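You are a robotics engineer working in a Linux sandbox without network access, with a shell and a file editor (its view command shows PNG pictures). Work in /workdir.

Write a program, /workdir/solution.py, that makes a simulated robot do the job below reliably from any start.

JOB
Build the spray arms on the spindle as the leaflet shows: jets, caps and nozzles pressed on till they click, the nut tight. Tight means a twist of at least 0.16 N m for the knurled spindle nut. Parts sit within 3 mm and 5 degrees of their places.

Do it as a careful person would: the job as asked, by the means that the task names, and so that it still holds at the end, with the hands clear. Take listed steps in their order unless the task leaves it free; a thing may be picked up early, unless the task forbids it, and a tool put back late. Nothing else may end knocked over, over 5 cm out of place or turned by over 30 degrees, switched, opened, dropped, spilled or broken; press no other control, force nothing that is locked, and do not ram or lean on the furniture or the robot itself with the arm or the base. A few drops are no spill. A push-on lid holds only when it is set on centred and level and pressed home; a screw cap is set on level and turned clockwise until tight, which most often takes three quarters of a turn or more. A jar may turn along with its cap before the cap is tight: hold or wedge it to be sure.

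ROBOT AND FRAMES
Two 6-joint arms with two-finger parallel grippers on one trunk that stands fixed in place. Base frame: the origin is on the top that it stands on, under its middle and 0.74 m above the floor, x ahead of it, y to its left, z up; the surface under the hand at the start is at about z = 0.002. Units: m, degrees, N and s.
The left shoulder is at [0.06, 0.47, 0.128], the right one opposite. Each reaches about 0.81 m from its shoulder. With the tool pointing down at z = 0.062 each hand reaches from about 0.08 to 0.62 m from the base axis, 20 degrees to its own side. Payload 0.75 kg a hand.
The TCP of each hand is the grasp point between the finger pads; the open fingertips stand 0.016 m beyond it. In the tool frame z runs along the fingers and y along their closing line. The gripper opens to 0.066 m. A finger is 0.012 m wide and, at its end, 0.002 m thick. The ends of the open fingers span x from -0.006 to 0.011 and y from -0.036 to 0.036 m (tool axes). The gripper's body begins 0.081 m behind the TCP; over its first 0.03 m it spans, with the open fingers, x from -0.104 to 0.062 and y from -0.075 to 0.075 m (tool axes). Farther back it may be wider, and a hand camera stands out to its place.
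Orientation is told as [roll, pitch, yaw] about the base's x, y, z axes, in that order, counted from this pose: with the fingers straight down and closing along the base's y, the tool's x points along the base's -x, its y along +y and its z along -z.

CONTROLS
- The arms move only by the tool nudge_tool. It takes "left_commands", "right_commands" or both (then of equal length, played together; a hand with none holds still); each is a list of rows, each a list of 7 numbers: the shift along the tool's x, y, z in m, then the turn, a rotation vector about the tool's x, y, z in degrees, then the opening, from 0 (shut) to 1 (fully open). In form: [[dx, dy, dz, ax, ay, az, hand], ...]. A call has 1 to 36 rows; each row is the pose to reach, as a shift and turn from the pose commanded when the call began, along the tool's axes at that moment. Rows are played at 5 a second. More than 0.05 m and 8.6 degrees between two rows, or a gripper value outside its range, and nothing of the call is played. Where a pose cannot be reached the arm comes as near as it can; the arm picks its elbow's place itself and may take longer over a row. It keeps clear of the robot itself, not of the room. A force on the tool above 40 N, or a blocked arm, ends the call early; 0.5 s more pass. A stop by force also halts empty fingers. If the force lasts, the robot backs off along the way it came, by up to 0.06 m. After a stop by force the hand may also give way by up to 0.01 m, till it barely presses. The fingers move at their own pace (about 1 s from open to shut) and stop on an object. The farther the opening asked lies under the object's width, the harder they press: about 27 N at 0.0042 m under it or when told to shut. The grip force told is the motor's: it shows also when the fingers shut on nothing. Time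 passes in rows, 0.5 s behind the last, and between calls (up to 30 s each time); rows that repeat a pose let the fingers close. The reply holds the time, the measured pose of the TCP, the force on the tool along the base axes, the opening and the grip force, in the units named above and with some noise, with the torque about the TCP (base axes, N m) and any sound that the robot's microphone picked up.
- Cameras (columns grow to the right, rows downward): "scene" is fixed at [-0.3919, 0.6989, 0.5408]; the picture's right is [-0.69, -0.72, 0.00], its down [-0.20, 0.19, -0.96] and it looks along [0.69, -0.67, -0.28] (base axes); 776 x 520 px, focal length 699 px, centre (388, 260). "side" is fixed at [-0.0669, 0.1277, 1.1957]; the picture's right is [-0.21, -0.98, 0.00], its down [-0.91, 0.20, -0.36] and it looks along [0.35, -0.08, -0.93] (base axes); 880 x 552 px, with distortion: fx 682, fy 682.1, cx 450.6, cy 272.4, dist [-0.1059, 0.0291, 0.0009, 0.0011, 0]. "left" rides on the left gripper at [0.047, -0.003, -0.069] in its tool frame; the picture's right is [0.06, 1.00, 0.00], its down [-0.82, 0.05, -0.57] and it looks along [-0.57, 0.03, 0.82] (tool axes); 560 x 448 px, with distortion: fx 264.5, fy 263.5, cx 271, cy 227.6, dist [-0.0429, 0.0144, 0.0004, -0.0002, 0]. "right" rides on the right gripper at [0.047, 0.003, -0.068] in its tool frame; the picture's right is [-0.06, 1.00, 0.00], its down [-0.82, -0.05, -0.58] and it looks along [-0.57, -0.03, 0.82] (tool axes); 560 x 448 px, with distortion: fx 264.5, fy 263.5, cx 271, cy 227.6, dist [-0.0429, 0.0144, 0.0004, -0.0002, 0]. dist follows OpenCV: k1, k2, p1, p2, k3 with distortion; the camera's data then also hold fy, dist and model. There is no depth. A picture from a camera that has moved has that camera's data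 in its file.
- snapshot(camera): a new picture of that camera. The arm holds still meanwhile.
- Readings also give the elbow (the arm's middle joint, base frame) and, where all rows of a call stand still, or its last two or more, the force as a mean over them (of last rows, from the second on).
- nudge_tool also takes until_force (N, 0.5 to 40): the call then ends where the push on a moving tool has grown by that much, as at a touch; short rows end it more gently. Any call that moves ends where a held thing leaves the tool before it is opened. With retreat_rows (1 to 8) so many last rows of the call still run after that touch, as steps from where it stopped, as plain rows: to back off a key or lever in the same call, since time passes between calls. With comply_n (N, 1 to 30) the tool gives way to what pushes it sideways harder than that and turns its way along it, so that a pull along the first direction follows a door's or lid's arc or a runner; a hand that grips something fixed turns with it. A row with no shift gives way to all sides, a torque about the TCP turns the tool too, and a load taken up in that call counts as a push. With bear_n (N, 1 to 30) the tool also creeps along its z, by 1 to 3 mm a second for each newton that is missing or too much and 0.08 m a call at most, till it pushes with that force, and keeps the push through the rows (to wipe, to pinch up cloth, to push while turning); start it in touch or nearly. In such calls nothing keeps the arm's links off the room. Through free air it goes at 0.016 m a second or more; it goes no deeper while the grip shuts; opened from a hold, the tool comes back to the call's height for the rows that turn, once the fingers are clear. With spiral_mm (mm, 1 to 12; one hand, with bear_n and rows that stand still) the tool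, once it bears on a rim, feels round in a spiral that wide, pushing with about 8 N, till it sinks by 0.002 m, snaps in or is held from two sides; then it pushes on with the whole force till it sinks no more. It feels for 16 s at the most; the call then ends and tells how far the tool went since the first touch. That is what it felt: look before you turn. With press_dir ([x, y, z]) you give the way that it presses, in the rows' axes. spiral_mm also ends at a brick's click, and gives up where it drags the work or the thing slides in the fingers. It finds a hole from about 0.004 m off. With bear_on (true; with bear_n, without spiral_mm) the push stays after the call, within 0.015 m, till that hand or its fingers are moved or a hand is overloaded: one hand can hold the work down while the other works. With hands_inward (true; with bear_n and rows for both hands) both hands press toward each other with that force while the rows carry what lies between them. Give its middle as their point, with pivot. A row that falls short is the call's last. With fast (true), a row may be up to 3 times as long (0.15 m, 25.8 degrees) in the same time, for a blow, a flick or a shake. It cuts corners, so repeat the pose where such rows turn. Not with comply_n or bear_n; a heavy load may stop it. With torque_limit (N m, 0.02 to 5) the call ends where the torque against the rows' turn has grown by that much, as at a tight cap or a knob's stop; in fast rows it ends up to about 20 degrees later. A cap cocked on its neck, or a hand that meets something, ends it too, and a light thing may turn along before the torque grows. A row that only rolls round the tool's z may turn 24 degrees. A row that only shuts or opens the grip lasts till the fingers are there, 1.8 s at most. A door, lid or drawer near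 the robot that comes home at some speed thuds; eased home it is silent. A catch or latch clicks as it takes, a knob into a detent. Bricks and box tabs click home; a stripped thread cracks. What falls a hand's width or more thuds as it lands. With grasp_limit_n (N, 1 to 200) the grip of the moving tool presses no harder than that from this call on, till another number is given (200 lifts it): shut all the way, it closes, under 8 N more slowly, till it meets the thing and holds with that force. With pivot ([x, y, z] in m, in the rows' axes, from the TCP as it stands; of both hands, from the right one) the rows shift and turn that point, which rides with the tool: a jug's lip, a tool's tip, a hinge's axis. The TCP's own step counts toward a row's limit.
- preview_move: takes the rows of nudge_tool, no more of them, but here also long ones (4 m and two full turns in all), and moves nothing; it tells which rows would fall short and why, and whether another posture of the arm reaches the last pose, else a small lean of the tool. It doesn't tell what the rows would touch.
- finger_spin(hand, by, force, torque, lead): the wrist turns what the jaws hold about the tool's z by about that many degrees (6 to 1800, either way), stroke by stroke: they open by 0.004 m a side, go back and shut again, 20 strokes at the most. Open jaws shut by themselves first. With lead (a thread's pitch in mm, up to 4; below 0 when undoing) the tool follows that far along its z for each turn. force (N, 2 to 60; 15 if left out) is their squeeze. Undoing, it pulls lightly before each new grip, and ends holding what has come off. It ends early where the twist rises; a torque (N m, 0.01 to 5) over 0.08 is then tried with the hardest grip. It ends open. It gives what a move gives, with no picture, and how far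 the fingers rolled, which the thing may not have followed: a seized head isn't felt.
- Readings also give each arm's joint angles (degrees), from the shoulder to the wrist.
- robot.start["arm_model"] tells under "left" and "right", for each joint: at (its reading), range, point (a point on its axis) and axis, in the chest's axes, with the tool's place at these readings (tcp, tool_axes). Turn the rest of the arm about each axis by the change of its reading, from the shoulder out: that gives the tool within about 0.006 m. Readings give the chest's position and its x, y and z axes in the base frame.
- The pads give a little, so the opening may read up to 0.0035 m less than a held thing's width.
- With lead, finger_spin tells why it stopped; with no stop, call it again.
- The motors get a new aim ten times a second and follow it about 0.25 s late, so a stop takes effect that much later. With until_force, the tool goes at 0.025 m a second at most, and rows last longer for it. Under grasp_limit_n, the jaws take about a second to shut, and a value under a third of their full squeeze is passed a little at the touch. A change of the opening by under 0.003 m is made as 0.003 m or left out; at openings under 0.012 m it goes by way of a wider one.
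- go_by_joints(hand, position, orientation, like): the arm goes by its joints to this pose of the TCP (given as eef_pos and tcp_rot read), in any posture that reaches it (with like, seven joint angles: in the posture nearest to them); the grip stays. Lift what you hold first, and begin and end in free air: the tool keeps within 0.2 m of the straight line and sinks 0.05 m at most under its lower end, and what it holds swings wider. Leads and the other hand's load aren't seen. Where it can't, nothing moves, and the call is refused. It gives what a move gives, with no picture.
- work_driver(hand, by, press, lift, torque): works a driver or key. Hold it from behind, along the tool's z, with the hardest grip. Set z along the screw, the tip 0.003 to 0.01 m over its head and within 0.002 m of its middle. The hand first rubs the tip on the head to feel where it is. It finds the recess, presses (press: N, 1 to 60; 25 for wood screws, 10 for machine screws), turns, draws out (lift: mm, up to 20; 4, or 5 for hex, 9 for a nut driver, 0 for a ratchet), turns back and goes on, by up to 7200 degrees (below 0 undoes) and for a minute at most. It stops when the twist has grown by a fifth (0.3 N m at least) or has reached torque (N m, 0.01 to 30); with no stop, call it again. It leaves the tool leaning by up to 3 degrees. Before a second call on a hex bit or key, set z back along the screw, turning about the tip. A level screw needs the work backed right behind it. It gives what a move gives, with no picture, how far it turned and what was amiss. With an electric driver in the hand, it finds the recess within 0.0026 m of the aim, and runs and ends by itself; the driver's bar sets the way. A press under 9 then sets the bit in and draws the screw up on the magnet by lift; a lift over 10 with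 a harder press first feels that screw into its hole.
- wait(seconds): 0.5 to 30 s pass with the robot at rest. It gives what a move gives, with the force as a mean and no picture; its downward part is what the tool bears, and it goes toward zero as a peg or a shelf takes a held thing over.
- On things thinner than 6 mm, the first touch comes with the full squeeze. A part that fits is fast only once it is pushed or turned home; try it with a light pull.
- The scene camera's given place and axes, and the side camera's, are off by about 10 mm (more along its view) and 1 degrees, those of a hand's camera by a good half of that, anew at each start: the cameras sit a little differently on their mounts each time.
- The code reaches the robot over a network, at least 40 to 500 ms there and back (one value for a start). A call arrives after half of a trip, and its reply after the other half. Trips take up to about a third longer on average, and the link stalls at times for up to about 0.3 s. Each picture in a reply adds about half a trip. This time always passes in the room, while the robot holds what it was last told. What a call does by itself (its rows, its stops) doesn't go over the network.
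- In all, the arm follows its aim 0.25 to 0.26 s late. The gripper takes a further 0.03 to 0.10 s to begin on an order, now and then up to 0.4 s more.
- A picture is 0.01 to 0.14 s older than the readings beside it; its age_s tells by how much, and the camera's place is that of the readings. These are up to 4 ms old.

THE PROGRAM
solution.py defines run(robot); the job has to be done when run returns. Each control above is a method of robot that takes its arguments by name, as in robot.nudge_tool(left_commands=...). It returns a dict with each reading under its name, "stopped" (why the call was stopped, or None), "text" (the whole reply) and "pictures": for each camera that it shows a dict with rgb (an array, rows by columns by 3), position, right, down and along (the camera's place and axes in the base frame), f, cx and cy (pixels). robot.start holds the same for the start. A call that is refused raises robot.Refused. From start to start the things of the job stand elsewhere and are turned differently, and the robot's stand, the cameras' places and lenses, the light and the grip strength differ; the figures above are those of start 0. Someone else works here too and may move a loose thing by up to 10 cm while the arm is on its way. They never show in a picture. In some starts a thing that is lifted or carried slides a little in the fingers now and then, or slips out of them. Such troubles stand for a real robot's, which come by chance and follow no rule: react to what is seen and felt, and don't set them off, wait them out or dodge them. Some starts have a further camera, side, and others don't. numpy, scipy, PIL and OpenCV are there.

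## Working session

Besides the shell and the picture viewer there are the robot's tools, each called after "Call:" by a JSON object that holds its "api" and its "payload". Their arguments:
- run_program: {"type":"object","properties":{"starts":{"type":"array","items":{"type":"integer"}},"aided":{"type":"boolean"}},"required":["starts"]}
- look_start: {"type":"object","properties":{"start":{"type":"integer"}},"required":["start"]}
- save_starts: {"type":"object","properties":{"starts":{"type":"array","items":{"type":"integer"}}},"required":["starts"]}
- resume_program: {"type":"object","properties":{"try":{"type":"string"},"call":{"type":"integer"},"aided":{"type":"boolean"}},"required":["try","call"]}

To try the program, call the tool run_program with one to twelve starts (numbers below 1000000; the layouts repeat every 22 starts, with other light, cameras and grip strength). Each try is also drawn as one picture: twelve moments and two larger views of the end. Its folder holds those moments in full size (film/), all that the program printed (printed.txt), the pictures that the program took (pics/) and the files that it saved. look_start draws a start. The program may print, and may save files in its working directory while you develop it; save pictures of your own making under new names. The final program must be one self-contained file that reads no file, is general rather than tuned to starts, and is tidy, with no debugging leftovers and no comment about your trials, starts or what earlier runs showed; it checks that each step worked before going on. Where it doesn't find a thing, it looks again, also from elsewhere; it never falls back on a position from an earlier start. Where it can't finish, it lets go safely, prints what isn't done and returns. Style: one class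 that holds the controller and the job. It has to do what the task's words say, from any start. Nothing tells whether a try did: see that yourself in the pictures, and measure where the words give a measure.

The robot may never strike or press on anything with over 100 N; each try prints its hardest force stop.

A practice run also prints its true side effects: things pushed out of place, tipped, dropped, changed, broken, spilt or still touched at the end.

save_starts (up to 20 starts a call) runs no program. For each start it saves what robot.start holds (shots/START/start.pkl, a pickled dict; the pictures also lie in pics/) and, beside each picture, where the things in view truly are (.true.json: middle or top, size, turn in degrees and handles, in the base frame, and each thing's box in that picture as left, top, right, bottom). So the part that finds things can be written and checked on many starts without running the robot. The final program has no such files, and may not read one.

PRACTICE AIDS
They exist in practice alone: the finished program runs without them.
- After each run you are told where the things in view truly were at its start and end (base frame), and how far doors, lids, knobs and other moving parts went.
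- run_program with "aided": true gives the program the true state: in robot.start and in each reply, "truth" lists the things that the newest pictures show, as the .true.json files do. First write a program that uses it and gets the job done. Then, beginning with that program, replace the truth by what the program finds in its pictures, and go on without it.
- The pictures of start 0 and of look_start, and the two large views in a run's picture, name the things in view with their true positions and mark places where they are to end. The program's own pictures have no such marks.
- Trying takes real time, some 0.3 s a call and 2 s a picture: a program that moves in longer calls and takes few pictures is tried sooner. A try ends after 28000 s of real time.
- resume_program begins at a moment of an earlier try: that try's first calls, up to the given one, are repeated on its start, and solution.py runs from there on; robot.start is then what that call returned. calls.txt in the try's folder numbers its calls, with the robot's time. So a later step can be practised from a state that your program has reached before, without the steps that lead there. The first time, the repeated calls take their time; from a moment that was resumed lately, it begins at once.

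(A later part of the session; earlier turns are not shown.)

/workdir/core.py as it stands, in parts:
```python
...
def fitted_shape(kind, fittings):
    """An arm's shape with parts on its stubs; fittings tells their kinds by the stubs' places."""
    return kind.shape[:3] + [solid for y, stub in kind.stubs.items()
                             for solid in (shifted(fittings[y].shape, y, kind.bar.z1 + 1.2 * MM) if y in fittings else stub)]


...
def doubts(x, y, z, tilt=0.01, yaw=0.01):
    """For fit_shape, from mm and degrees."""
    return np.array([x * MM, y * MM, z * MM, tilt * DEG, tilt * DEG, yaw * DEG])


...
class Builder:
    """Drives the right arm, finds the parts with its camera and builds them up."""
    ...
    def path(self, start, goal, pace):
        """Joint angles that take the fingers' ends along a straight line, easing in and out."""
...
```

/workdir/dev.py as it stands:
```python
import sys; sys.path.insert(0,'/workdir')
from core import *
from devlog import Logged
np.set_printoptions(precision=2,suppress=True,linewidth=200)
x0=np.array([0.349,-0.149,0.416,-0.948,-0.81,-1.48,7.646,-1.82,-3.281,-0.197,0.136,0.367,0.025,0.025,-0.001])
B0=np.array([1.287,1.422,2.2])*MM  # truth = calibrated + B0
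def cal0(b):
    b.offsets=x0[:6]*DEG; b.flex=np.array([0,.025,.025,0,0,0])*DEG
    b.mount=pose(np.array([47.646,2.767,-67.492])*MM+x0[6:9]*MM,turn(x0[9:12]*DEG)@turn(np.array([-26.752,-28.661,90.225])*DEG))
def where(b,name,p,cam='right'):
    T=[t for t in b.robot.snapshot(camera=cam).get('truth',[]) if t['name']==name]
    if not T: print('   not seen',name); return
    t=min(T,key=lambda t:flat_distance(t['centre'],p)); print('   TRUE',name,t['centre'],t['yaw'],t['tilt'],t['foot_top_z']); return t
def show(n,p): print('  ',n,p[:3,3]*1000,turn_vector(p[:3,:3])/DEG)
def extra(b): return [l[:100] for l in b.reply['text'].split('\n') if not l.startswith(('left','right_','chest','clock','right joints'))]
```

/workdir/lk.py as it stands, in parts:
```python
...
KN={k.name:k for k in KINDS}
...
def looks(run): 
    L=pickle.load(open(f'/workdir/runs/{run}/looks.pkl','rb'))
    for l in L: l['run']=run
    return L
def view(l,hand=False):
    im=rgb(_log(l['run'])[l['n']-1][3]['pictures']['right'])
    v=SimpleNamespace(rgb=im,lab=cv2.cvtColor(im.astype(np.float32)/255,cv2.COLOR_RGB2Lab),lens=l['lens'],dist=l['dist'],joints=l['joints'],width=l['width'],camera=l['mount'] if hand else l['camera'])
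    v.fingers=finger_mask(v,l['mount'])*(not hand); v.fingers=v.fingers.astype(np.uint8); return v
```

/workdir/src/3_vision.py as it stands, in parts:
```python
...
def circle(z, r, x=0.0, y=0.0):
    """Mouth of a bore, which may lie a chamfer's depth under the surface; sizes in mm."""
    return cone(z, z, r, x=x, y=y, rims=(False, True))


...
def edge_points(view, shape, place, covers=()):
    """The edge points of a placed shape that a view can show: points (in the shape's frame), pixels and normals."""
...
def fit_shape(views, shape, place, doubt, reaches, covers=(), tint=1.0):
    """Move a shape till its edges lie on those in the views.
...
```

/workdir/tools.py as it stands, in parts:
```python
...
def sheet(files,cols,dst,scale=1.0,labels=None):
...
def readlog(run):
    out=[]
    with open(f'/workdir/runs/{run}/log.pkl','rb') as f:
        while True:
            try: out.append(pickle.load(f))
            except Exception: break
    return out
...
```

```bash
cd /workdir; cat src/5_find.py | sed -n 1,110p
```

```text
# ---------------------------------------------------------------- the things of the job

def small_part(name, count, colour, grip, *shape):
    """A round part. Its colour is a hue (degrees) with a saturation, or a word; grip is how high the fingers' ends go."""
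    return SimpleNamespace(name=name, count=count, colour=colour, grip=grip * MM, yaw=0.0, shape=list(shape), stubs=None,
                           radius=max(solid.a for solid in shape), height=max(solid.z1 for solid in shape))


def spray_arm(name, yaw, bar, hub, top, stubs):
    """A bar along y with a hub, which the leaflet shows turned by yaw on the stand.

    Each stub is told by its distance from the hub, its radius, that of its mouth, and the part that goes on it.
    """
    fittings = {side * y * MM: part for y, _, _, part in stubs for side in (-1, 1)}
    stubs = {side * y * MM: [cone(bar.z1 / MM, top - 1.5, radius, y=side * y, rims=(True, False)), circle(top, mouth, y=side * y)]
             for y, radius, mouth, _ in stubs for side in (-1, 1)}
    return SimpleNamespace(name=name, count=1, colour=None, grip=bar.z1 + 3 * MM, yaw=yaw * DEG, radius=hub.a, height=hub.z1,
                           bar=bar, stubs=stubs, stub_top=top * MM, fittings=fittings,
                           shape=[bar, hub, circle(hub.z1 / MM - 1, 6.1)] + sum(stubs.values(), []))


def tapered(radius, shoulder, top, top_radius, foot=0.0):
    return cone(foot, shoulder, radius, rims=(True, False)), cone(shoulder, top, radius, top_radius, rims=(False, True))


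RING = small_part("bearing ring", 2, "white", 3, cone(1.1, 12, 16.9), circle(11.4, 6.15))
SLEEVE = small_part("spacer sleeve", 1, "black", 6, cone(1.1, 22, 11.85), circle(21.3, 6.25))
WASHER = small_part("thrust washer", 1, (29, 0.9), 2, cone(0.9, 8, 15), circle(7.5, 6.15))
CAP = small_part("flushing cap", 2, (150, 0.6), 3.5, *tapered(10.9, 14.6, 16.7, 9.8))
DRIVE_JET = small_part("drive jet", 2, (62, 0.78), 4, *tapered(8.4, 12.5, 18, 5), circle(18, 1.9))
WASH_JET = small_part("wash jet", 4, (-77, 0.78), 4, *DRIVE_JET.shape)
NOZZLE = small_part("rinse nozzle", 4, (96, 0.58), 3, *tapered(7, 10.4, 17.2, 4), circle(17.2, 0.95))
NUT = small_part("spindle nut", 1, "black", 8, cone(0, 7, 10.5), *tapered(15.6, 19.9, 22.1, 14.1, foot=7))
WASH_ARM = spray_arm("wash arm", 0, box(0.4, 16.7, 13.8, 161.3), cone(0, 25.6, 21.8), 26,
                     [(146, 5.8, 4.3, CAP), (112, 4.1, 2.2, DRIVE_JET), (80, 4.1, 2.2, WASH_JET), (48, 4.1, 2.2, WASH_JET)])
RINSE_ARM = spray_arm("rinse arm", 90, box(0.2, 14.1, 7.8, 115), cone(0, 29.8, 17.7), 23.7,
                      [(100, 3.35, 1.3, NOZZLE), (55, 3.35, 1.3, NOZZLE)])
STAND = SimpleNamespace(name="stand", count=1, colour=None, radius=70 * MM, height=0.0, shape=[
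    box(0, 7.1, 44, 54.6), box(0, 5.1, 14.4, 144.7), box(5, 50.5, 11.8, 9.6, y=130.1), box(5, 50.5, 11.8, 9.6, y=-130.1),
    cone(7, 14, 27.6, 20.7, rims=(True, False)), cone(14, 39.4, 20.7, rims=(False, True)), cone(39.4, 151.4, 5.8),
    cone(151.4, 164, 3.9, rims=(False, False)), circle(165.1, 3)])
KINDS = [WASH_ARM, RINSE_ARM, RING, WASHER, NUT, SLEEVE, CAP, DRIVE_JET, WASH_JET, NOZZLE]
COLLAR_TOP, SHAFT_TOP, SPINDLE_TOP = 40 * MM, 154 * MM, 166 * MM


def thing(kind, place, shape=None, step=4 * MM):
    shape = shape or kind.shape
    return SimpleNamespace(kind=kind, place=place, shape=shape, points=surface(shape, step), fittings={})


def cloud(things):
    return np.vstack([carry(item.place, item.points) for item in things])


def shifted(shape, y, z):
    return [SimpleNamespace(**{**vars(solid), "y": solid.y + y, "z0": solid.z0 + z, "z1": solid.z1 + z}) for solid in shape]


def fitted_shape(kind, fittings):
    """An arm's shape with parts on its stubs; fittings tells their kinds by the stubs' places."""
    return kind.shape[:3] + [solid for y, stub in kind.stubs.items()
                             for solid in (shifted(fittings[y].shape, y, kind.bar.z1 + 1.2 * MM) if y in fittings else stub)]


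def middle(part):
    return carry(part.place, part.kind.height / 2 * UP)


def tilt(place):
    return np.arccos(np.clip(place[2, 2], -1, 1))


# ---------------------------------------------------------------- finding things on the bench

CELL = 2 * MM
BENCH = np.stack(np.meshgrid(np.arange(0, 0.68, CELL), np.arange(-0.64, 0.22, CELL), [12 * MM], indexing="ij"), -1)[:, :, 0]
FREE_BENCH = (np.linalg.norm(BENCH - SHOULDER * [1, 1, 0], axis=2) > 0.11) & (np.linalg.norm(BENCH, axis=2) > 0.07)


def doubts(x, y, z, tilt=0.01, yaw=0.01):
    """For fit_shape, from mm and degrees."""
    return np.array([x * MM, y * MM, z * MM, tilt * DEG, tilt * DEG, yaw * DEG])


def bench_picture(views, covers):
    """The bench from straight above: for each cell, the median colour over the views that show it (else not a number)."""
    layers = []
    for view in views:
        blocked = view.fingers.copy()
        for cover in covers:
            for solid in cover.shape:
                if cover.place[2, 3] + solid.z1 > 35 * MM:
                    blot(blocked, view, solid, cover.place)
        pixels, shown = project(view, BENCH)
        rays = BENCH - view.camera[:3, 3]
        shown &= (sample(blocked, pixels) == 0) & (rays[..., 2] < -0.5 * np.linalg.norm(rays, axis=2))
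        layers.append(np.where(shown[..., None], sample(view.lab, pixels), np.nan))
    layers = np.sort(layers, axis=0)
    count = np.isfinite(layers).sum(0, keepdims=True)
    return (np.take_along_axis(layers, (count - 1) // 2, 0) + np.take_along_axis(layers, count // 2, 0))[0] / 2


def saturations(lab):
    """Hue and saturation as a complex number, which shadows hardly change."""
    return lab[..., 1] / (lab[..., 0] + 16) + 1j * (lab[..., 2] / (lab[..., 0] + 16))


def likeness(lab, colour):
```

```bash
cd /workdir; cat rp.py lk.py tools.py devlog.py; ls runs/025_start15 runs/025_start15/pics | head -20; du -sh runs
```

```text
# replay a logged run through a given core file, recording calls of chosen methods
import sys,pickle,importlib.util,io,copy,warnings; warnings.simplefilter('ignore')
sys.path.insert(0,'/workdir')
import numpy as np
from tools import readlog,rgb
class End(Exception): pass
class Rep:
    class Refused(Exception): pass
    def __init__(s,run,stop=None): s.L=readlog(run); s.start=s.L[0][3]; s.n=1; s.stop=stop or len(s.L)
    def __getattr__(s,name):
        def call(**kw):
            if s.n>=s.stop: raise End()
            n,nm,k,r=s.L[s.n]; s.n+=1
            if nm!=name: print('diverged at',n,nm,name); raise End()
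            if 'refused' in r: raise s.Refused(r['refused'])
            r=dict(r)
            if r.get('pictures'): r['pictures']={c:dict(p,rgb=rgb(p)) for c,p in r['pictures'].items()}
            return r
        return call
def load(path):
    sp=importlib.util.spec_from_file_location('core',path); m=importlib.util.module_from_spec(sp); sys.modules['core']=m; sp.loader.exec_module(m); m.time.sleep=lambda t:None; return m
def record(run,path):
    """states at every look: view + things"""
    m=load(path); R=Rep(run); m.ROBOT=R; m.LOG=io.StringIO(); out=[]
    look=m.Builder.look
    def T(p): return None if p is None else (p.kind.name,p.place.copy(),dict((y,k.name) for y,k in vars(p).get('fitted',{}).items()))
    def hook(b):
        v=look(b); f=sys._getframe(1); loc=f.f_locals
        out.append(dict(n=R.n,fn=f.f_code.co_name,joints=v.joints,width=v.width,camera=v.camera,mount=b.mount,tool=b.tool,lens=v.lens,dist=v.dist,held=T(b.held),part=T(loc['part']) if 'part' in loc else None,y=loc.get('y'),stack=[T(p) for p in b.stack],stand=b.stand and b.stand.place,cal=(b.base,b.offsets,b.flex)))
        return v
    m.Builder.look=hook
    try: m.run(R)
    except (End,R.Refused,m.Trouble) as e: print(run,'end',R.n,repr(e))
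    pickle.dump(out,open(f'/workdir/runs/{run}/looks.pkl','wb'))
if __name__=='__main__': record(sys.argv[1],sys.argv[2])
from off import *
import pickle,functools
KN={k.name:k for k in KINDS}
@functools.lru_cache(2)
def _log(run): return readlog(run)
def looks(run): 
    L=pickle.load(open(f'/workdir/runs/{run}/looks.pkl','rb'))
    for l in L: l['run']=run
    return L
def view(l,hand=False):
    im=rgb(_log(l['run'])[l['n']-1][3]['pictures']['right'])
    v=SimpleNamespace(rgb=im,lab=cv2.cvtColor(im.astype(np.float32)/255,cv2.COLOR_RGB2Lab),lens=l['lens'],dist=l['dist'],joints=l['joints'],width=l['width'],camera=l['mount'] if hand else l['camera'])
    v.fingers=finger_mask(v,l['mount'])*(not hand); v.fingers=v.fingers.astype(np.uint8); return v
import numpy as np, cv2, pickle, json, glob
from PIL import Image
def load(s): return pickle.load(open(f'/workdir/shots/{s}/start.pkl','rb'))
def truth(s):
    out=[]
    for f in sorted(glob.glob(f'/workdir/shots/{s}/pics/*.true.json')):
        for t in json.load(open(f))['things']:
            if not any(o['name']==t['name'] and o.get('centre')==t.get('centre') for o in out): out.append(t)
    return out
def crop(src,box,scale,dst):
    im=Image.open(src).convert('RGB').crop(box)
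    im=im.resize((int(im.width*scale),int(im.height*scale)),Image.LANCZOS); im.save(dst)
def sheet(files,cols,dst,scale=1.0,labels=None):
    ims=[cv2.imread(f) if isinstance(f,str) else f for f in files]
    ims=[cv2.resize(i,None,fx=scale,fy=scale,interpolation=cv2.INTER_AREA if scale<1 else cv2.INTER_CUBIC) for i in ims]
    h=max(i.shape[0] for i in ims); w=max(i.shape[1] for i in ims)
    rows=(len(ims)+cols-1)//cols
    S=np.zeros((rows*h,cols*w,3),np.uint8)
    for k,i in enumerate(ims):
        r,c=divmod(k,cols); S[r*h:r*h+i.shape[0],c*w:c*w+i.shape[1]]=i
        if labels: cv2.putText(S,str(labels[k]),(c*w+4,r*h+16),cv2.FONT_HERSHEY_SIMPLEX,0.55,(0,255,255),2)
    cv2.imwrite(dst,S)
def readlog(run):
    out=[]
    with open(f'/workdir/runs/{run}/log.pkl','rb') as f:
        while True:
            try: out.append(pickle.load(f))
            except Exception: break
    return out
def rgb(p): return cv2.imdecode(np.frombuffer(p['png'],np.uint8),1)[:,:,::-1].copy()
import pickle
class Logged:
    """wraps robot, logs all calls"""
    def __init__(s,robot):
        s.r=robot; s.start=robot.start; s.Refused=robot.Refused; s.f=open('log.pkl','wb'); s.n=0
        s._put('start',{},robot.start)
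    def _put(s,name,kw,r):
        r={k:v for k,v in r.items()}
        if r.get('pictures'):
            import cv2
            P={}
            for c,p in r['pictures'].items():
                P[c]={k:v for k,v in p.items() if k!='rgb'}
                P[c]['png']=cv2.imencode('.png',p['rgb'][:,:,::-1],[cv2.IMWRITE_PNG_COMPRESSION,1])[1].tobytes()
            r['pictures']=P
        pickle.dump((s.n,name,kw,r),s.f); s.f.flush(); s.n+=1
    def __getattr__(s,name):
        fn=getattr(s.r,name)
        def call(**kw):
            try: r=fn(**kw)
            except s.Refused as e:
                s._put(name,kw,{'refused':str(e)}); raise
            s._put(name,kw,r); return r
        return call
runs/025_start15:
calls.txt
debug.txt
film
film.png
log.pkl
pics
printed.txt
solution.py

runs/025_start15/pics:
000_left.json
000_left.png
000_right.json
000_right.png
000_scene.json
000_scene.png
000_side.json
000_side.png
001_right.json
1.7G	runs
```

```bash
cd /workdir; cp core.py old/core025.py; sed -i "s/get('fitted',{})/get('fittings',{})/" rp.py; cat off.py; cat src/3_vision.py | sed -n 1,231p; df -h . | tail -1
```

```text
# offline helpers: rebuild views from a log
from dev import *
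from tools import readlog,rgb,sheet,truth
from scipy.spatial import cKDTree
class Replay:
    Refused=Exception
    def __init__(s,run):
        s.L=readlog(run); s.start=s.L[0][3]; s.cur=next(r for n,name,kw,r in s.L if r.get('pictures') and 'right' in r['pictures'])
    def snapshot(s,camera):
        p=dict(s.cur['pictures']['right']); p['rgb']=rgb(p); return {'pictures':{'right':p}}
def views(run,cal=cal0,only=None):
    R=Replay(run); b=Builder(R); cal(b); V={}
    for n,name,kw,r in R.L:
        if 'right_eef_pos' in r: b.note(r)
        if r.get('pictures') and 'right' in r['pictures'] and (only is None or n in only): R.cur=r; V[n]=b.look(); V[n].n=n; V[n].tool=b.tool
    return b,V
def at(x,y,z,yaw=0): return pose(np.array([x,y,z])/1000,turn([0,0,yaw*DEG]))
def dimfit(fn,x0,views,names,reaches=(4,3,2,1.5,1.5),tint=1.0,covers=()):
    x=np.array(x0,float)
    for reach in reaches:
        obs=[]; sh,pl=fn(x)
        for v in views:
            P,uv,nn=edge_points(v,sh,pl,covers)
            if len(P)<5: continue
            d,s=find_edges(v,uv,nn,reach,tint); J=[]; eye=carry(inverse(pl),v.camera[:3,3])
            for k in range(len(x)):
                y=x.copy(); y[k]+=0.002; sh2,pl2=fn(y)
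                P2,_=outline(sh2,carry(inverse(pl2),v.camera[:3,3]),3*np.linalg.norm(eye)/v.lens[0,0])
                dd,ii=cKDTree(P2).query(P); j=((project(v,carry(pl2,P2[ii]))[0]-uv)*nn).sum(1)/0.002; j[dd>2e-5]=0; J.append(j)
            obs.append((np.array(J).T,d,np.clip(s/10,0,1)*(s>2)))
        J,d,w=[np.concatenate(a) for a in zip(*obs)]; dx=np.zeros(len(x))
        for it in range(8):
            W=w/(1+((d-J@dx)/(reach/4))**2); H=J.T@(J*W[:,None])+np.eye(len(x))*0.3; dx=np.linalg.solve(H,J.T@(W*d))
        x+=dx
    print(' '.join('%s=%.2f'%(n,a) for n,a in zip(names.split(),x)),'inl',round(((abs(d-J@dx)<.7)&(w>0)).mean(),2),len(d))
    return x
def overlay(v,items,s=4,size=None,pad=8):
    im=cv2.resize(v.rgb[:,:,::-1],None,fx=s,fy=s,interpolation=cv2.INTER_CUBIC).copy(); U=[]
    for sh,pl in items:
        P,uv,nn=edge_points(v,sh,pl); U.append(uv)
        for u in uv: cv2.circle(im,tuple(((u+.5)*s).astype(int)),1,(255,0,255),-1)
    U=np.vstack(U)
    if len(U):
        a=np.maximum(U.min(0)-pad,0); b=U.max(0)+pad; im=im[int(a[1]*s):int(b[1]*s),int(a[0]*s):int(b[0]*s)]
    if size: k=min(size[0]/im.shape[1],size[1]/im.shape[0]); im=cv2.resize(im,None,fx=k,fy=k,interpolation=cv2.INTER_AREA if k<1 else cv2.INTER_CUBIC)
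    return im
def ground(v,uv,z):
    x=cv2.undistortPoints(np.array([[uv]],float),v.lens,v.dist)[0,0]; d=v.camera[:3,:3]@np.r_[x,1]; return v.camera[:3,3]+d*(z-v.camera[2,3])/d[2]


# ---------------------------------------------------------------- fitting shapes to pictures

def project(view, points):
    """Pixels of points, and whether each lies in the picture."""
    local = (points - view.camera[:3, 3]) @ view.camera[:3, :3]
    x, y = local[..., 0] / np.maximum(local[..., 2], 1e-3), local[..., 1] / np.maximum(local[..., 2], 1e-3)
    k1, k2, p1, p2, k3 = view.dist
    r2 = np.minimum(x * x + y * y, 4.0)
    gain = 1 + r2 * (k1 + r2 * (k2 + r2 * k3))
    u = view.lens[0, 0] * (x * gain + 2 * p1 * x * y + p2 * (r2 + 2 * x * x)) + view.lens[0, 2]
    v = view.lens[1, 1] * (y * gain + 2 * p2 * x * y + p1 * (r2 + 2 * y * y)) + view.lens[1, 2]
    rows, columns = view.lab.shape[:2]
    return np.stack([u, v], -1), (local[..., 2] > 0.01) & (u > 3) & (u < columns - 4) & (v > 3) & (v < rows - 4)


def sample(image, pixels):
    """Bilinear samples of an image at a 2-D array of pixels."""
    return cv2.remap(image, pixels.astype(np.float32), None, cv2.INTER_LINEAR, borderMode=cv2.BORDER_REPLICATE)


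def cone(z0, z1, r0, r1=None, x=0.0, y=0.0, rims=(True, True)):
    """Upright truncated cone, sizes in mm."""
    return SimpleNamespace(round=True, x=x * MM, y=y * MM, z0=z0 * MM, z1=z1 * MM, a=r0 * MM,
                           b=(r0 if r1 is None else r1) * MM, rims=rims)


def circle(z, r, x=0.0, y=0.0):
    """Mouth of a bore, which may lie a chamfer's depth under the surface; sizes in mm."""
    return cone(z, z, r, x=x, y=y, rims=(False, True))


def box(z0, z1, half_x, half_y, x=0.0, y=0.0, rims=(True, True)):
    """Upright box, sizes in mm."""
    return SimpleNamespace(round=False, x=x * MM, y=y * MM, z0=z0 * MM, z1=z1 * MM, a=half_x * MM, b=half_y * MM, rims=rims)


def hidden(shape, points, eye, margin=-0.15 * MM):
    """Whether a shape, grown by a margin, stands between the points and the eye (all in its frame)."""
    rays = eye - points
    rays = np.where(np.abs(rays) < 1e-9, 1e-9, rays)
    result = np.zeros(len(points), bool)
    for solid in shape:
        if solid.z1 - solid.z0 < 0.5 * MM:
            continue
        start = points - [solid.x, solid.y, 0]
        ends = (np.array([[solid.z0 - margin], [solid.z1 + margin]]) - start[:, 2]) / rays[:, 2]
        near, far = np.maximum(ends.min(0), 0), np.minimum(ends.max(0), 1)
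        if solid.round:
            slope = (solid.b - solid.a) / (solid.z1 - solid.z0)
            radius, growth = solid.a + margin + slope * (start[:, 2] - solid.z0), slope * rays[:, 2]
            a = rays[:, 0] ** 2 + rays[:, 1] ** 2 - growth ** 2
            b = start[:, 0] * rays[:, 0] + start[:, 1] * rays[:, 1] - radius * growth
            c = start[:, 0] ** 2 + start[:, 1] ** 2 - radius ** 2
            steps = np.array([near, far, np.clip(-b / np.maximum(a, 1e-12), near, far)])
            result |= (near < far) & ((a * steps ** 2 + 2 * b * steps + c).min(0) < 0)
        else:
            for axis, half in enumerate((solid.a + margin, solid.b + margin)):
                ends = (np.array([[-half], [half]]) - start[:, axis]) / rays[:, axis]
                near, far = np.maximum(near, ends.min(0)), np.minimum(far, ends.max(0))
            result |= near < far
    return result


def outline(shape, eye, step):
    """Points and tangents of a shape's edges as seen from the eye (all in its frame)."""
    points, tangents, sunk = [], [], []

    def line(start, end):
        start, span = np.array(start), np.subtract(end, start)
        length = np.linalg.norm(span)
        count = int(np.clip(length / step, 1, 40))
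        points.append(start + span * ((np.arange(count) + 0.5) / count)[:, None])
        tangents.append(np.tile(span / length, (count, 1)))

    for solid in shape:
        centre = np.array([solid.x, solid.y, 0])
        if solid.round:
            x, y, z = eye - centre
            for sharp, height, radius in zip(solid.rims, (solid.z0, solid.z1), (solid.a, solid.b)):
                angle = np.linspace(0, 2 * np.pi, int(np.clip(2 * np.pi * radius / step, 10, 48)), endpoint=False)
                if not sharp:
                    angle = angle[(x * np.cos(angle) + y * np.sin(angle) < radius) & (height > solid.z0)]
                points.append(centre + np.stack([radius * np.cos(angle), radius * np.sin(angle), 0 * angle + height], 1))
                tangents.append(np.stack([-np.sin(angle), np.cos(angle), 0 * angle], 1))
            if solid.z1 - solid.z0 > 1.5 * MM:
                cosine = (solid.a + (solid.b - solid.a) * (z - solid.z0) / (solid.z1 - solid.z0)) / max(np.hypot(x, y), 1e-6)
                for sign in (-1, 1) if abs(cosine) < 0.95 else ():
                    angle = np.arctan2(y, x) + sign * np.arccos(cosine)
                    out = np.array([np.cos(angle), np.sin(angle), 0])
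                    line(centre + solid.a * out + [0, 0, solid.z0], centre + solid.b * out + [0, 0, solid.z1])
        else:
            corners = centre + np.array([[1, 1, 0], [-1, 1, 0], [-1, -1, 0], [1, -1, 0]]) * [solid.a, solid.b, 0]
            for k in range(4):
                for wanted, z in zip(solid.rims, (solid.z0, solid.z1)):
                    if wanted:
                        line(corners[k - 1] + [0, 0, z], corners[k] + [0, 0, z])
                if solid.z1 - solid.z0 > 20 * MM:
                    line(corners[k] + [0, 0, solid.z0], corners[k] + [0, 0, solid.z1])
        sunk += [solid.z0 == solid.z1] * (sum(map(len, points)) - len(sunk))
    points, tangents = np.vstack(points), np.vstack(tangents)
    keep = ~hidden(shape, points + 1.5 * MM * np.outer(sunk, UP), eye)
    return points[keep], tangents[keep]


def surface(shape, step):
    """Points all over a shape's sides and tops, about a step apart."""
    def spread(low, high):
        return np.linspace(low, high, int((high - low) / step) + 2)

    points = []
    for solid in shape:
        if solid.round:
            rings = [(np.interp(z, (solid.z0, solid.z1), (solid.a, solid.b)), z) for z in spread(solid.z0, solid.z1)]
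            for radius, z in rings + [(radius, solid.z1) for radius in spread(0, solid.b)[:-1]]:
                angles = np.linspace(0, 2 * np.pi, int(2 * np.pi * radius / step) + 8, endpoint=False)
                points.append(np.stack([solid.x + radius * np.cos(angles), solid.y + radius * np.sin(angles), 0 * angles + z], 1))
        else:
            x, y, z = np.meshgrid(spread(-solid.a, solid.a), spread(-solid.b, solid.b), spread(solid.z0, solid.z1))
            outer = (np.abs(x) == solid.a) | (np.abs(y) == solid.b) | (z == solid.z1)
            points.append(np.stack([x + solid.x, y + solid.y, z], -1)[outer])
    return np.vstack(points)


def uncovered(view, points, pixels, covers):
    """Whether neither the fingers nor any of the covering things stand before the points."""
    free = sample(view.fingers, pixels[None])[0] == 0
    for cover in covers:
        back = inverse(cover.place)
        free &= ~hidden(cover.shape, carry(back, points), carry(back, view.camera[:3, 3]), 0.4 * MM)
    return free


def edge_points(view, shape, place, covers=()):
    """The edge points of a placed shape that a view can show: points (in the shape's frame), pixels and normals."""
    eye = carry(inverse(place), view.camera[:3, 3])
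    points, tangents = outline(shape, eye, 3 * np.linalg.norm(eye) / view.lens[0, 0])
    world = carry(place, points)
    pixels, keep = project(view, world)
    along = project(view, carry(place, points + 0.2 * MM * tangents))[0] - pixels
    normals = along[:, ::-1] * [1, -1] / (np.linalg.norm(along, axis=1, keepdims=True) + 1e-9)
    if keep.any():
        keep &= uncovered(view, world, pixels, covers)
    return points[keep], pixels[keep], normals[keep]


def find_edges(view, pixels, normals, reach, tint=1.0):
    """Distance along each normal to the likeliest edge within reach (px), and that edge's strength."""
    steps = np.arange(-reach - 1.5, reach + 1.51, 0.5)
    line = pixels[:, None] + steps[:, None] * normals[:, None]
    side = normals[:, None, ::-1] * [1, -1]
    colour = (sample(view.lab, line) + sample(view.lab, line + side) + sample(view.lab, line - side)) / 3
    slope = np.linalg.norm((colour[:, 3:] - colour[:, :-3]) * np.float32([1, tint, tint]), axis=2)
    steps = (steps[3:] + steps[:-3]) / 2
    left, middle, right = slope[:, :-2], slope[:, 1:-1], slope[:, 2:]
    score = np.sqrt(middle) * ((middle >= left) & (middle > right)) * np.exp(-0.5 * (steps[1:-1] / reach) ** 2)
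    rows, best = np.arange(len(pixels)), score.argmax(1)
    left, middle, right = left[rows, best], middle[rows, best], right[rows, best]
    shift = 0.25 * (right - left) / np.maximum(2 * middle - left - right, 1e-6)
    return steps[1:-1][best] + np.clip(shift, -0.25, 0.25), middle * (score[rows, best] > 0)


def slide_shape(views, shape, place, span, covers=()):
    """The place, shifted level by up to span, at which most of a shape's edge points lie on edges."""
    shifts = np.mgrid[-10:11, -10:11].reshape(2, -1).T * span / 10
    score = np.zeros(len(shifts))
    for view in views:
        points, pixels, normals = edge_points(view, shape, place, covers)
        if len(points) < 4:
            continue
        slopes = np.array([project(view, carry(place, points) + MM * unit)[0] - pixels for unit in np.eye(3)[:2]]) / MM
        shifted = pixels + np.tensordot(shifts, slopes, 1)
        reach = max(1.0, 0.06 * span * np.abs(slopes).max()) * normals
        along = reach[:, ::-1] * [1, -1]
        across, lengthwise = (np.linalg.norm(sample(view.lab, shifted + step) - sample(view.lab, shifted - step), axis=2)
                              for step in (reach, along))
        score += ((across - lengthwise) / (across + lengthwise + 6)).mean(1)
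    return pose([*shifts[np.argmax(score - 1e-3 * np.linalg.norm(shifts, axis=1))], 0]) @ place


def fit_shape(views, shape, place, doubt, reaches, covers=(), tint=1.0):
    """Move a shape till its edges lie on those in the views.

    doubt holds how far off the given place may be: three lengths and three angles, along and about its parent's axes.
    Returns the new place and the share of the shape's edge points that found an edge there.
    """
    state, share = np.zeros(6), 0.0
    weight = np.diag(1 / np.square(doubt))

    def placed(change):
        return pose(place[:3, 3] + change[:3], turn(change[3:]) @ place[:3, :3])

    for reach in reaches:
        slopes, gaps, strengths = [], [], []
        for view in views:
            points, pixels, normals = edge_points(view, shape, placed(state), covers)
            if len(points) < 4:
                continue
            gap, strength = find_edges(view, pixels, normals, reach, tint)
            moved = [project(view, carry(placed(state + 1e-5 * unit), points))[0] for unit in np.eye(6)]
            slopes.append(((np.array(moved) - pixels) * normals).sum(2).T / 1e-5)
            gaps.append(gap)
            strengths.append(strength)
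        if not gaps:
            return place, 0.0
        slope, gap, strength = np.vstack(slopes), np.concatenate(gaps), np.concatenate(strengths)
        trust = np.clip((strength - 1.5) / 8, 0, 1)
        step = np.zeros(6)
        for scale in np.geomspace(reach, max(reach / 4, 0.4), 6):
            pull = trust / (1 + ((gap - slope @ step) / scale) ** 2) / max(scale, 1) ** 2
            step = np.linalg.solve(slope.T @ (slope * pull[:, None]) + weight, slope.T @ (pull * gap) - weight @ state)
        state += step
        share = np.mean((np.abs(gap - slope @ step) < 0.8) & (strength > 2.5))
    return placed(state), share


def blot(mask, view, solid, place):
    """Mark in a mask where a placed solid covers a view."""
    pixels = project(view, carry(place, surface([solid], solid.a / 2)))[0]
    cv2.fillConvexPoly(mask, cv2.convexHull(np.int32(pixels)), 255)


def finger_mask(view, mount):
    """Where the fingers cover a view."""
    mask = np.zeros(view.rgb.shape[:2], np.uint8)
    corners = np.array([[-1, 0, 17], [9.5, 0, 17], [9.5, 2, 17], [23, 19, -38], [30, 70, -45], [-40, 70, -66], [-14, 4, -66]])
    for side in (-1, 1):
        local = carry(inverse(mount), (corners * MM + [0, view.width / 2, 0]) * [1, side, 1])
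        cv2.fillPoly(mask, [np.int32((local / local[:, 2:]) @ view.lens[:2].T)], 255)
    return cv2.dilate(mask, np.ones((9, 9), np.uint8))
/dev/vda        252G  3.7G   78G   5% /
```

```bash
cd /workdir; export OMP_NUM_THREADS=1 OPENBLAS_NUM_THREADS=1; (time python rp.py 025_start15 old/core025.py; python rp.py 025_start2 old/core025.py) 2>&1 | tail -8 & (python rp.py 025_start5 old/core025.py;  python rp.py 025_start8 old/core025.py) 2>&1 | tail -8; wait
```

```text
real	0m46.700s
user	0m44.649s
sys	0m0.977s
Trouble: the hand does not get to its place
Trouble: the wash jet does not go onto its stub
Trouble: the wash jet does not go onto its stub
The spray arms are built.
Trouble: the wash jet does not go onto its stub
Trouble: the wash jet does not go onto its stub
Trouble: the wash jet does not go onto its stub
Not done: press a wash jet onto the wash arm; press a wash jet onto the wash arm; put a spacer sleeve on the spindle; put a bearing ring on the spindle; put a rinse arm on the spindle; press a rinse nozzle onto the rinse arm; press a rinse nozzle onto the rinse arm; press a rinse nozzle onto the rinse arm; press a rinse nozzle onto the rinse arm; put a thrust washer on the spindle; screw the nut tight; line up the wash arm; line up the rinse arm
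Trouble: the wash jet does not go onto its stub
Trouble: the wash jet does not go onto its stub
Trouble: the bearing ring is no longer where it was
Not done: a rinse nozzle has not clicked; a rinse nozzle has not clicked; a rinse nozzle has not clicked; a rinse nozzle has not clicked
```

```bash
cd /workdir; cat dev.py; cat > tmp/pv.py <<'E'
import sys; sys.path.insert(0,'/workdir')
from lk import *
def armshape(s): 
    k=KN[s[0]]; return fitted_shape(k,{y:KN[n] for y,n in s[2].items()})
def show(run,ns,out='tmp/o.png',cols=3):
    L=[l for l in looks(run) if l['fn']=='press']; ims=[]
    for n in ns:
        l=min(L,key=lambda l:abs(l['n']-n)); v=view(l); s=l['stack'][-1]
        pl,sh=fit_shape([v],armshape(s),s[1],doubts(1,1,.7,tilt=.4,yaw=2),(6,4,2,1.5))
        hp=l['tool']@l['held'][1]
        im=cv2.resize(v.rgb[:,:,::-1],None,fx=3,fy=3,interpolation=cv2.INTER_CUBIC)
        for shp,p,c in ((armshape(s),pl,(255,0,255)),(KN[l['held'][0]].shape,hp,(0,255,255))):
            for u in edge_points(v,shp,p)[1]: cv2.circle(im,tuple(((u+.5)*3).astype(int)),1,c,-1)
        ims.append(im[0:900,530:1130]); print(l['n'],l['y'],sh)
    sheet(ims,cols,out)
if __name__=='__main__': show(sys.argv[1],[int(a) for a in sys.argv[2:]])
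E
python tmp/pv.py 025_start15 627 630 633
```

```text
import sys; sys.path.insert(0,'/workdir')
from core import *
from devlog import Logged
np.set_printoptions(precision=2,suppress=True,linewidth=200)
x0=np.array([0.349,-0.149,0.416,-0.948,-0.81,-1.48,7.646,-1.82,-3.281,-0.197,0.136,0.367,0.025,0.025,-0.001])
B0=np.array([1.287,1.422,2.2])*MM  # truth = calibrated + B0
def cal0(b):
    b.offsets=x0[:6]*DEG; b.flex=np.array([0,.025,.025,0,0,0])*DEG
    b.mount=pose(np.array([47.646,2.767,-67.492])*MM+x0[6:9]*MM,turn(x0[9:12]*DEG)@turn(np.array([-26.752,-28.661,90.225])*DEG))
def where(b,name,p,cam='right'):
    T=[t for t in b.robot.snapshot(camera=cam).get('truth',[]) if t['name']==name]
    if not T: print('   not seen',name); return
    t=min(T,key=lambda t:flat_distance(t['centre'],p)); print('   TRUE',name,t['centre'],t['yaw'],t['tilt'],t['foot_top_z']); return t
def show(n,p): print('  ',n,p[:3,3]*1000,turn_vector(p[:3,:3])/DEG)
def extra(b): return [l[:100] for l in b.reply['text'].split('\n') if not l.startswith(('left','right_','chest','clock','right joints'))]
627 -0.048 0.38283828382838286
629 -0.048 0.41423948220064727
631 -0.048 0.3843843843843844
```

View /workdir/tmp/o.png

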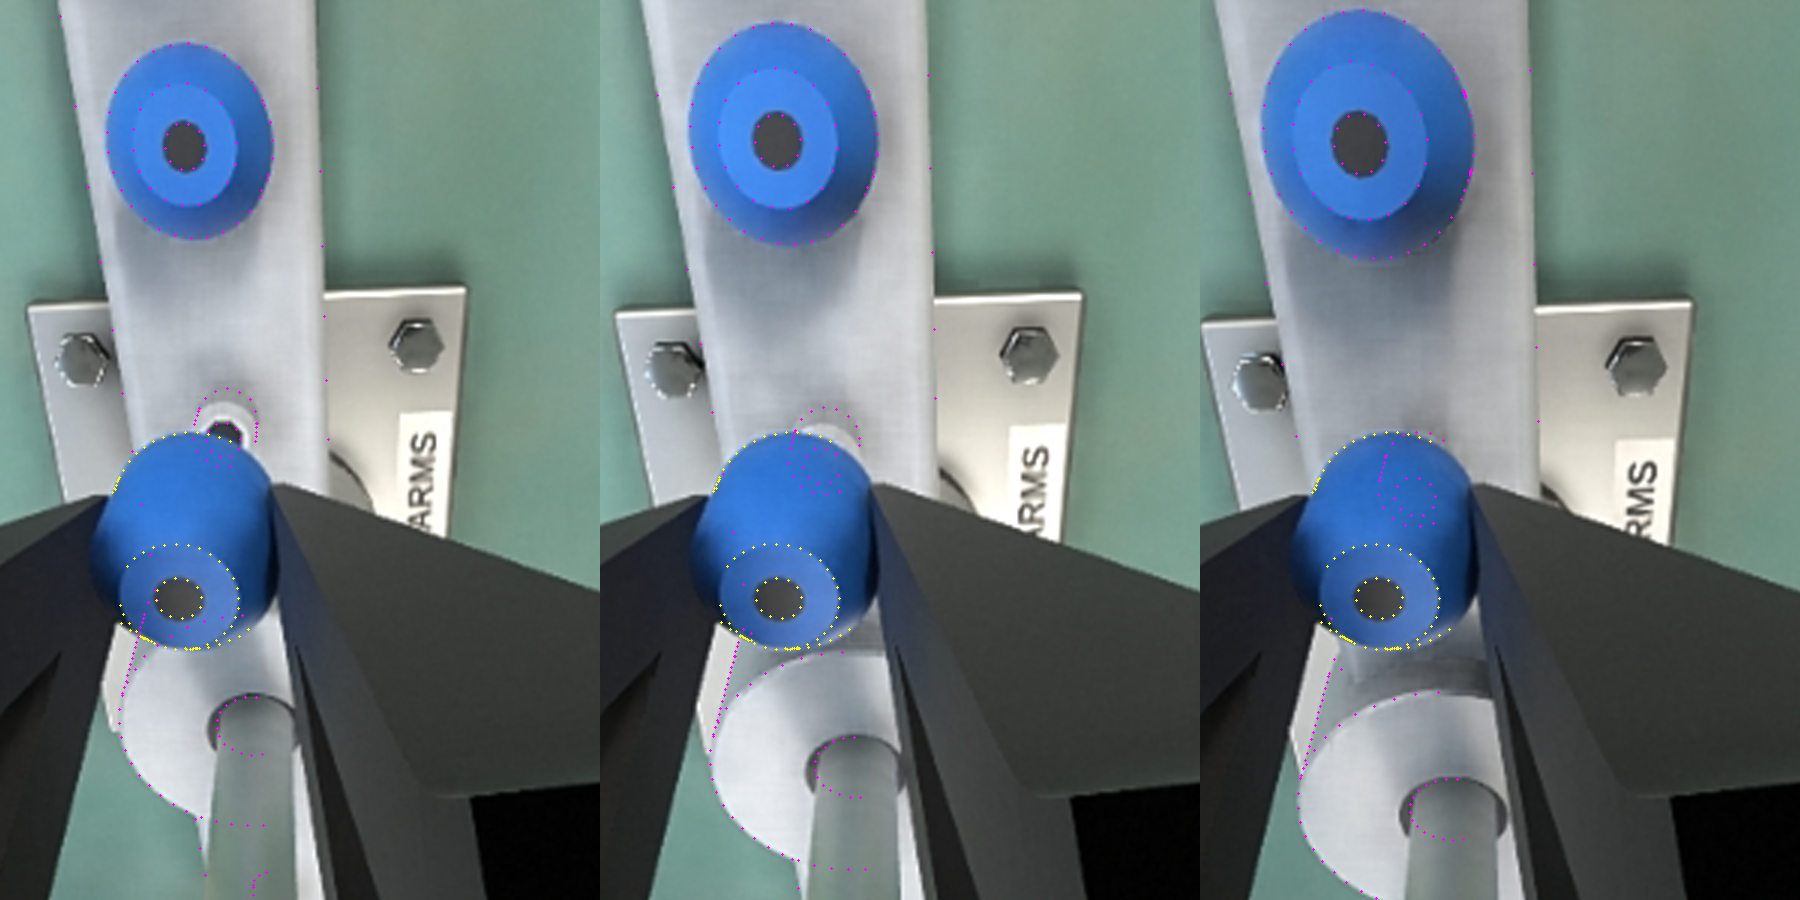

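```bash
cd /workdir; head -5 runs/025_start15/calls.txt | cut -c1-150; sed -n '620,632p' runs/025_start15/calls.txt | cut -c1-120; python - <<'E'
from tools import readlog
L=readlog('025_start15')
for n,name,kw,r in L[618:632]: print(n,name,r.get('clock'))
E
cat > devstate.py <<'E'
import pickle,io
def dump(core,b,path,**extra):
    names={id(k):k.name for k in core.KINDS+[core.STAND]}
    class P(pickle.Pickler):
        def persistent_id(s,o): return names.get(id(o))
    st={k:v for k,v in vars(b).items() if k not in('robot','reply')}
    with open(path,'wb') as f: P(f).dump((st,extra))
def load(core,robot,path):
    K={k.name:k for k in core.KINDS+[core.STAND]}
    class U(pickle.Unpickler):
        def persistent_load(s,n): return K[n]
    st,extra=U(open(path,'rb')).load()
    b=core.Builder.__new__(core.Builder); vars(b).update(getattr(core,'DEFAULTS',{})); vars(b).update(st); b.robot=robot; b.reply=robot.start
    return b,extra
def hook(core,r,folder):
    """dump the state at each step's start"""
    import os; os.makedirs(folder,exist_ok=True)
    att=core.Builder.attempt; count=[0]
    def attempt(b,step,*a,**k):
        dump(core,b,f'{folder}/{count[0]:02d}_{r.n-1}.pkl',step=count[0]); count[0]+=1
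        return att(b,step,*a,**k)
    core.Builder.attempt=attempt; return count
E
python - <<'E'
s=open('/workdir/rp.py').read()
s=s.replace("    look=m.Builder.look\n","    import devstate; devstate.hook(m,R,f'/workdir/runs/{run}/states')\n    look=m.Builder.look\n")
open('/workdir/rp.py','w').write(s)
E
export OMP_NUM_THREADS=1 OPENBLAS_NUM_THREADS=1; python rp.py 025_start15 old/core025.py >/dev/null & python rp.py 025_start8 old/core025.py > /dev/null; wait; ls runs/025_start15/states runs/025_start8/states
```

```text
1 0.3 s snapshot
2 1.2 s go_by_joints
3 3.3 s nudge_tool
4 3.7 s snapshot
5 5.5 s nudge_tool
620 902.0 s nudge_tool
621 902.4 s snapshot
622 903.7 s nudge_tool
623 905.0 s nudge_tool
624 905.4 s snapshot
625 910.9 s nudge_tool
626 911.3 s snapshot
627 912.4 s nudge_tool
628 912.8 s snapshot
629 914.0 s nudge_tool
630 914.4 s snapshot
631 916.6 s nudge_tool
632 918.7 s nudge_tool
618 nudge_tool 900.3
619 snapshot None
620 nudge_tool 902.0
621 snapshot None
622 nudge_tool 903.7
623 nudge_tool 905.0
624 snapshot None
625 nudge_tool 910.9
626 snapshot None
627 nudge_tool 912.4
628 snapshot None
629 nudge_tool 914.0
630 snapshot None
631 nudge_tool 916.6
runs/025_start15/states:
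00_2.pkl
01_54.pkl
02_90.pkl
03_110.pkl
04_149.pkl
05_242.pkl
06_301.pkl
07_331.pkl
08_364.pkl
09_580.pkl
10_614.pkl
11_1212.pkl

runs/025_start8/states:
00_2.pkl
01_54.pkl
02_69.pkl
03_95.pkl
04_121.pkl
05_192.pkl
06_244.pkl
07_278.pkl
08_323.pkl
09_363.pkl
10_426.pkl
11_680.pkl
12_720.pkl
13_750.pkl
14_800.pkl
15_833.pkl
16_915.pkl
17_989.pkl
18_1153.pkl
19_1282.pkl
20_1301.pkl
21_1390.pkl
22_1392.pkl
23_1405.pkl
```

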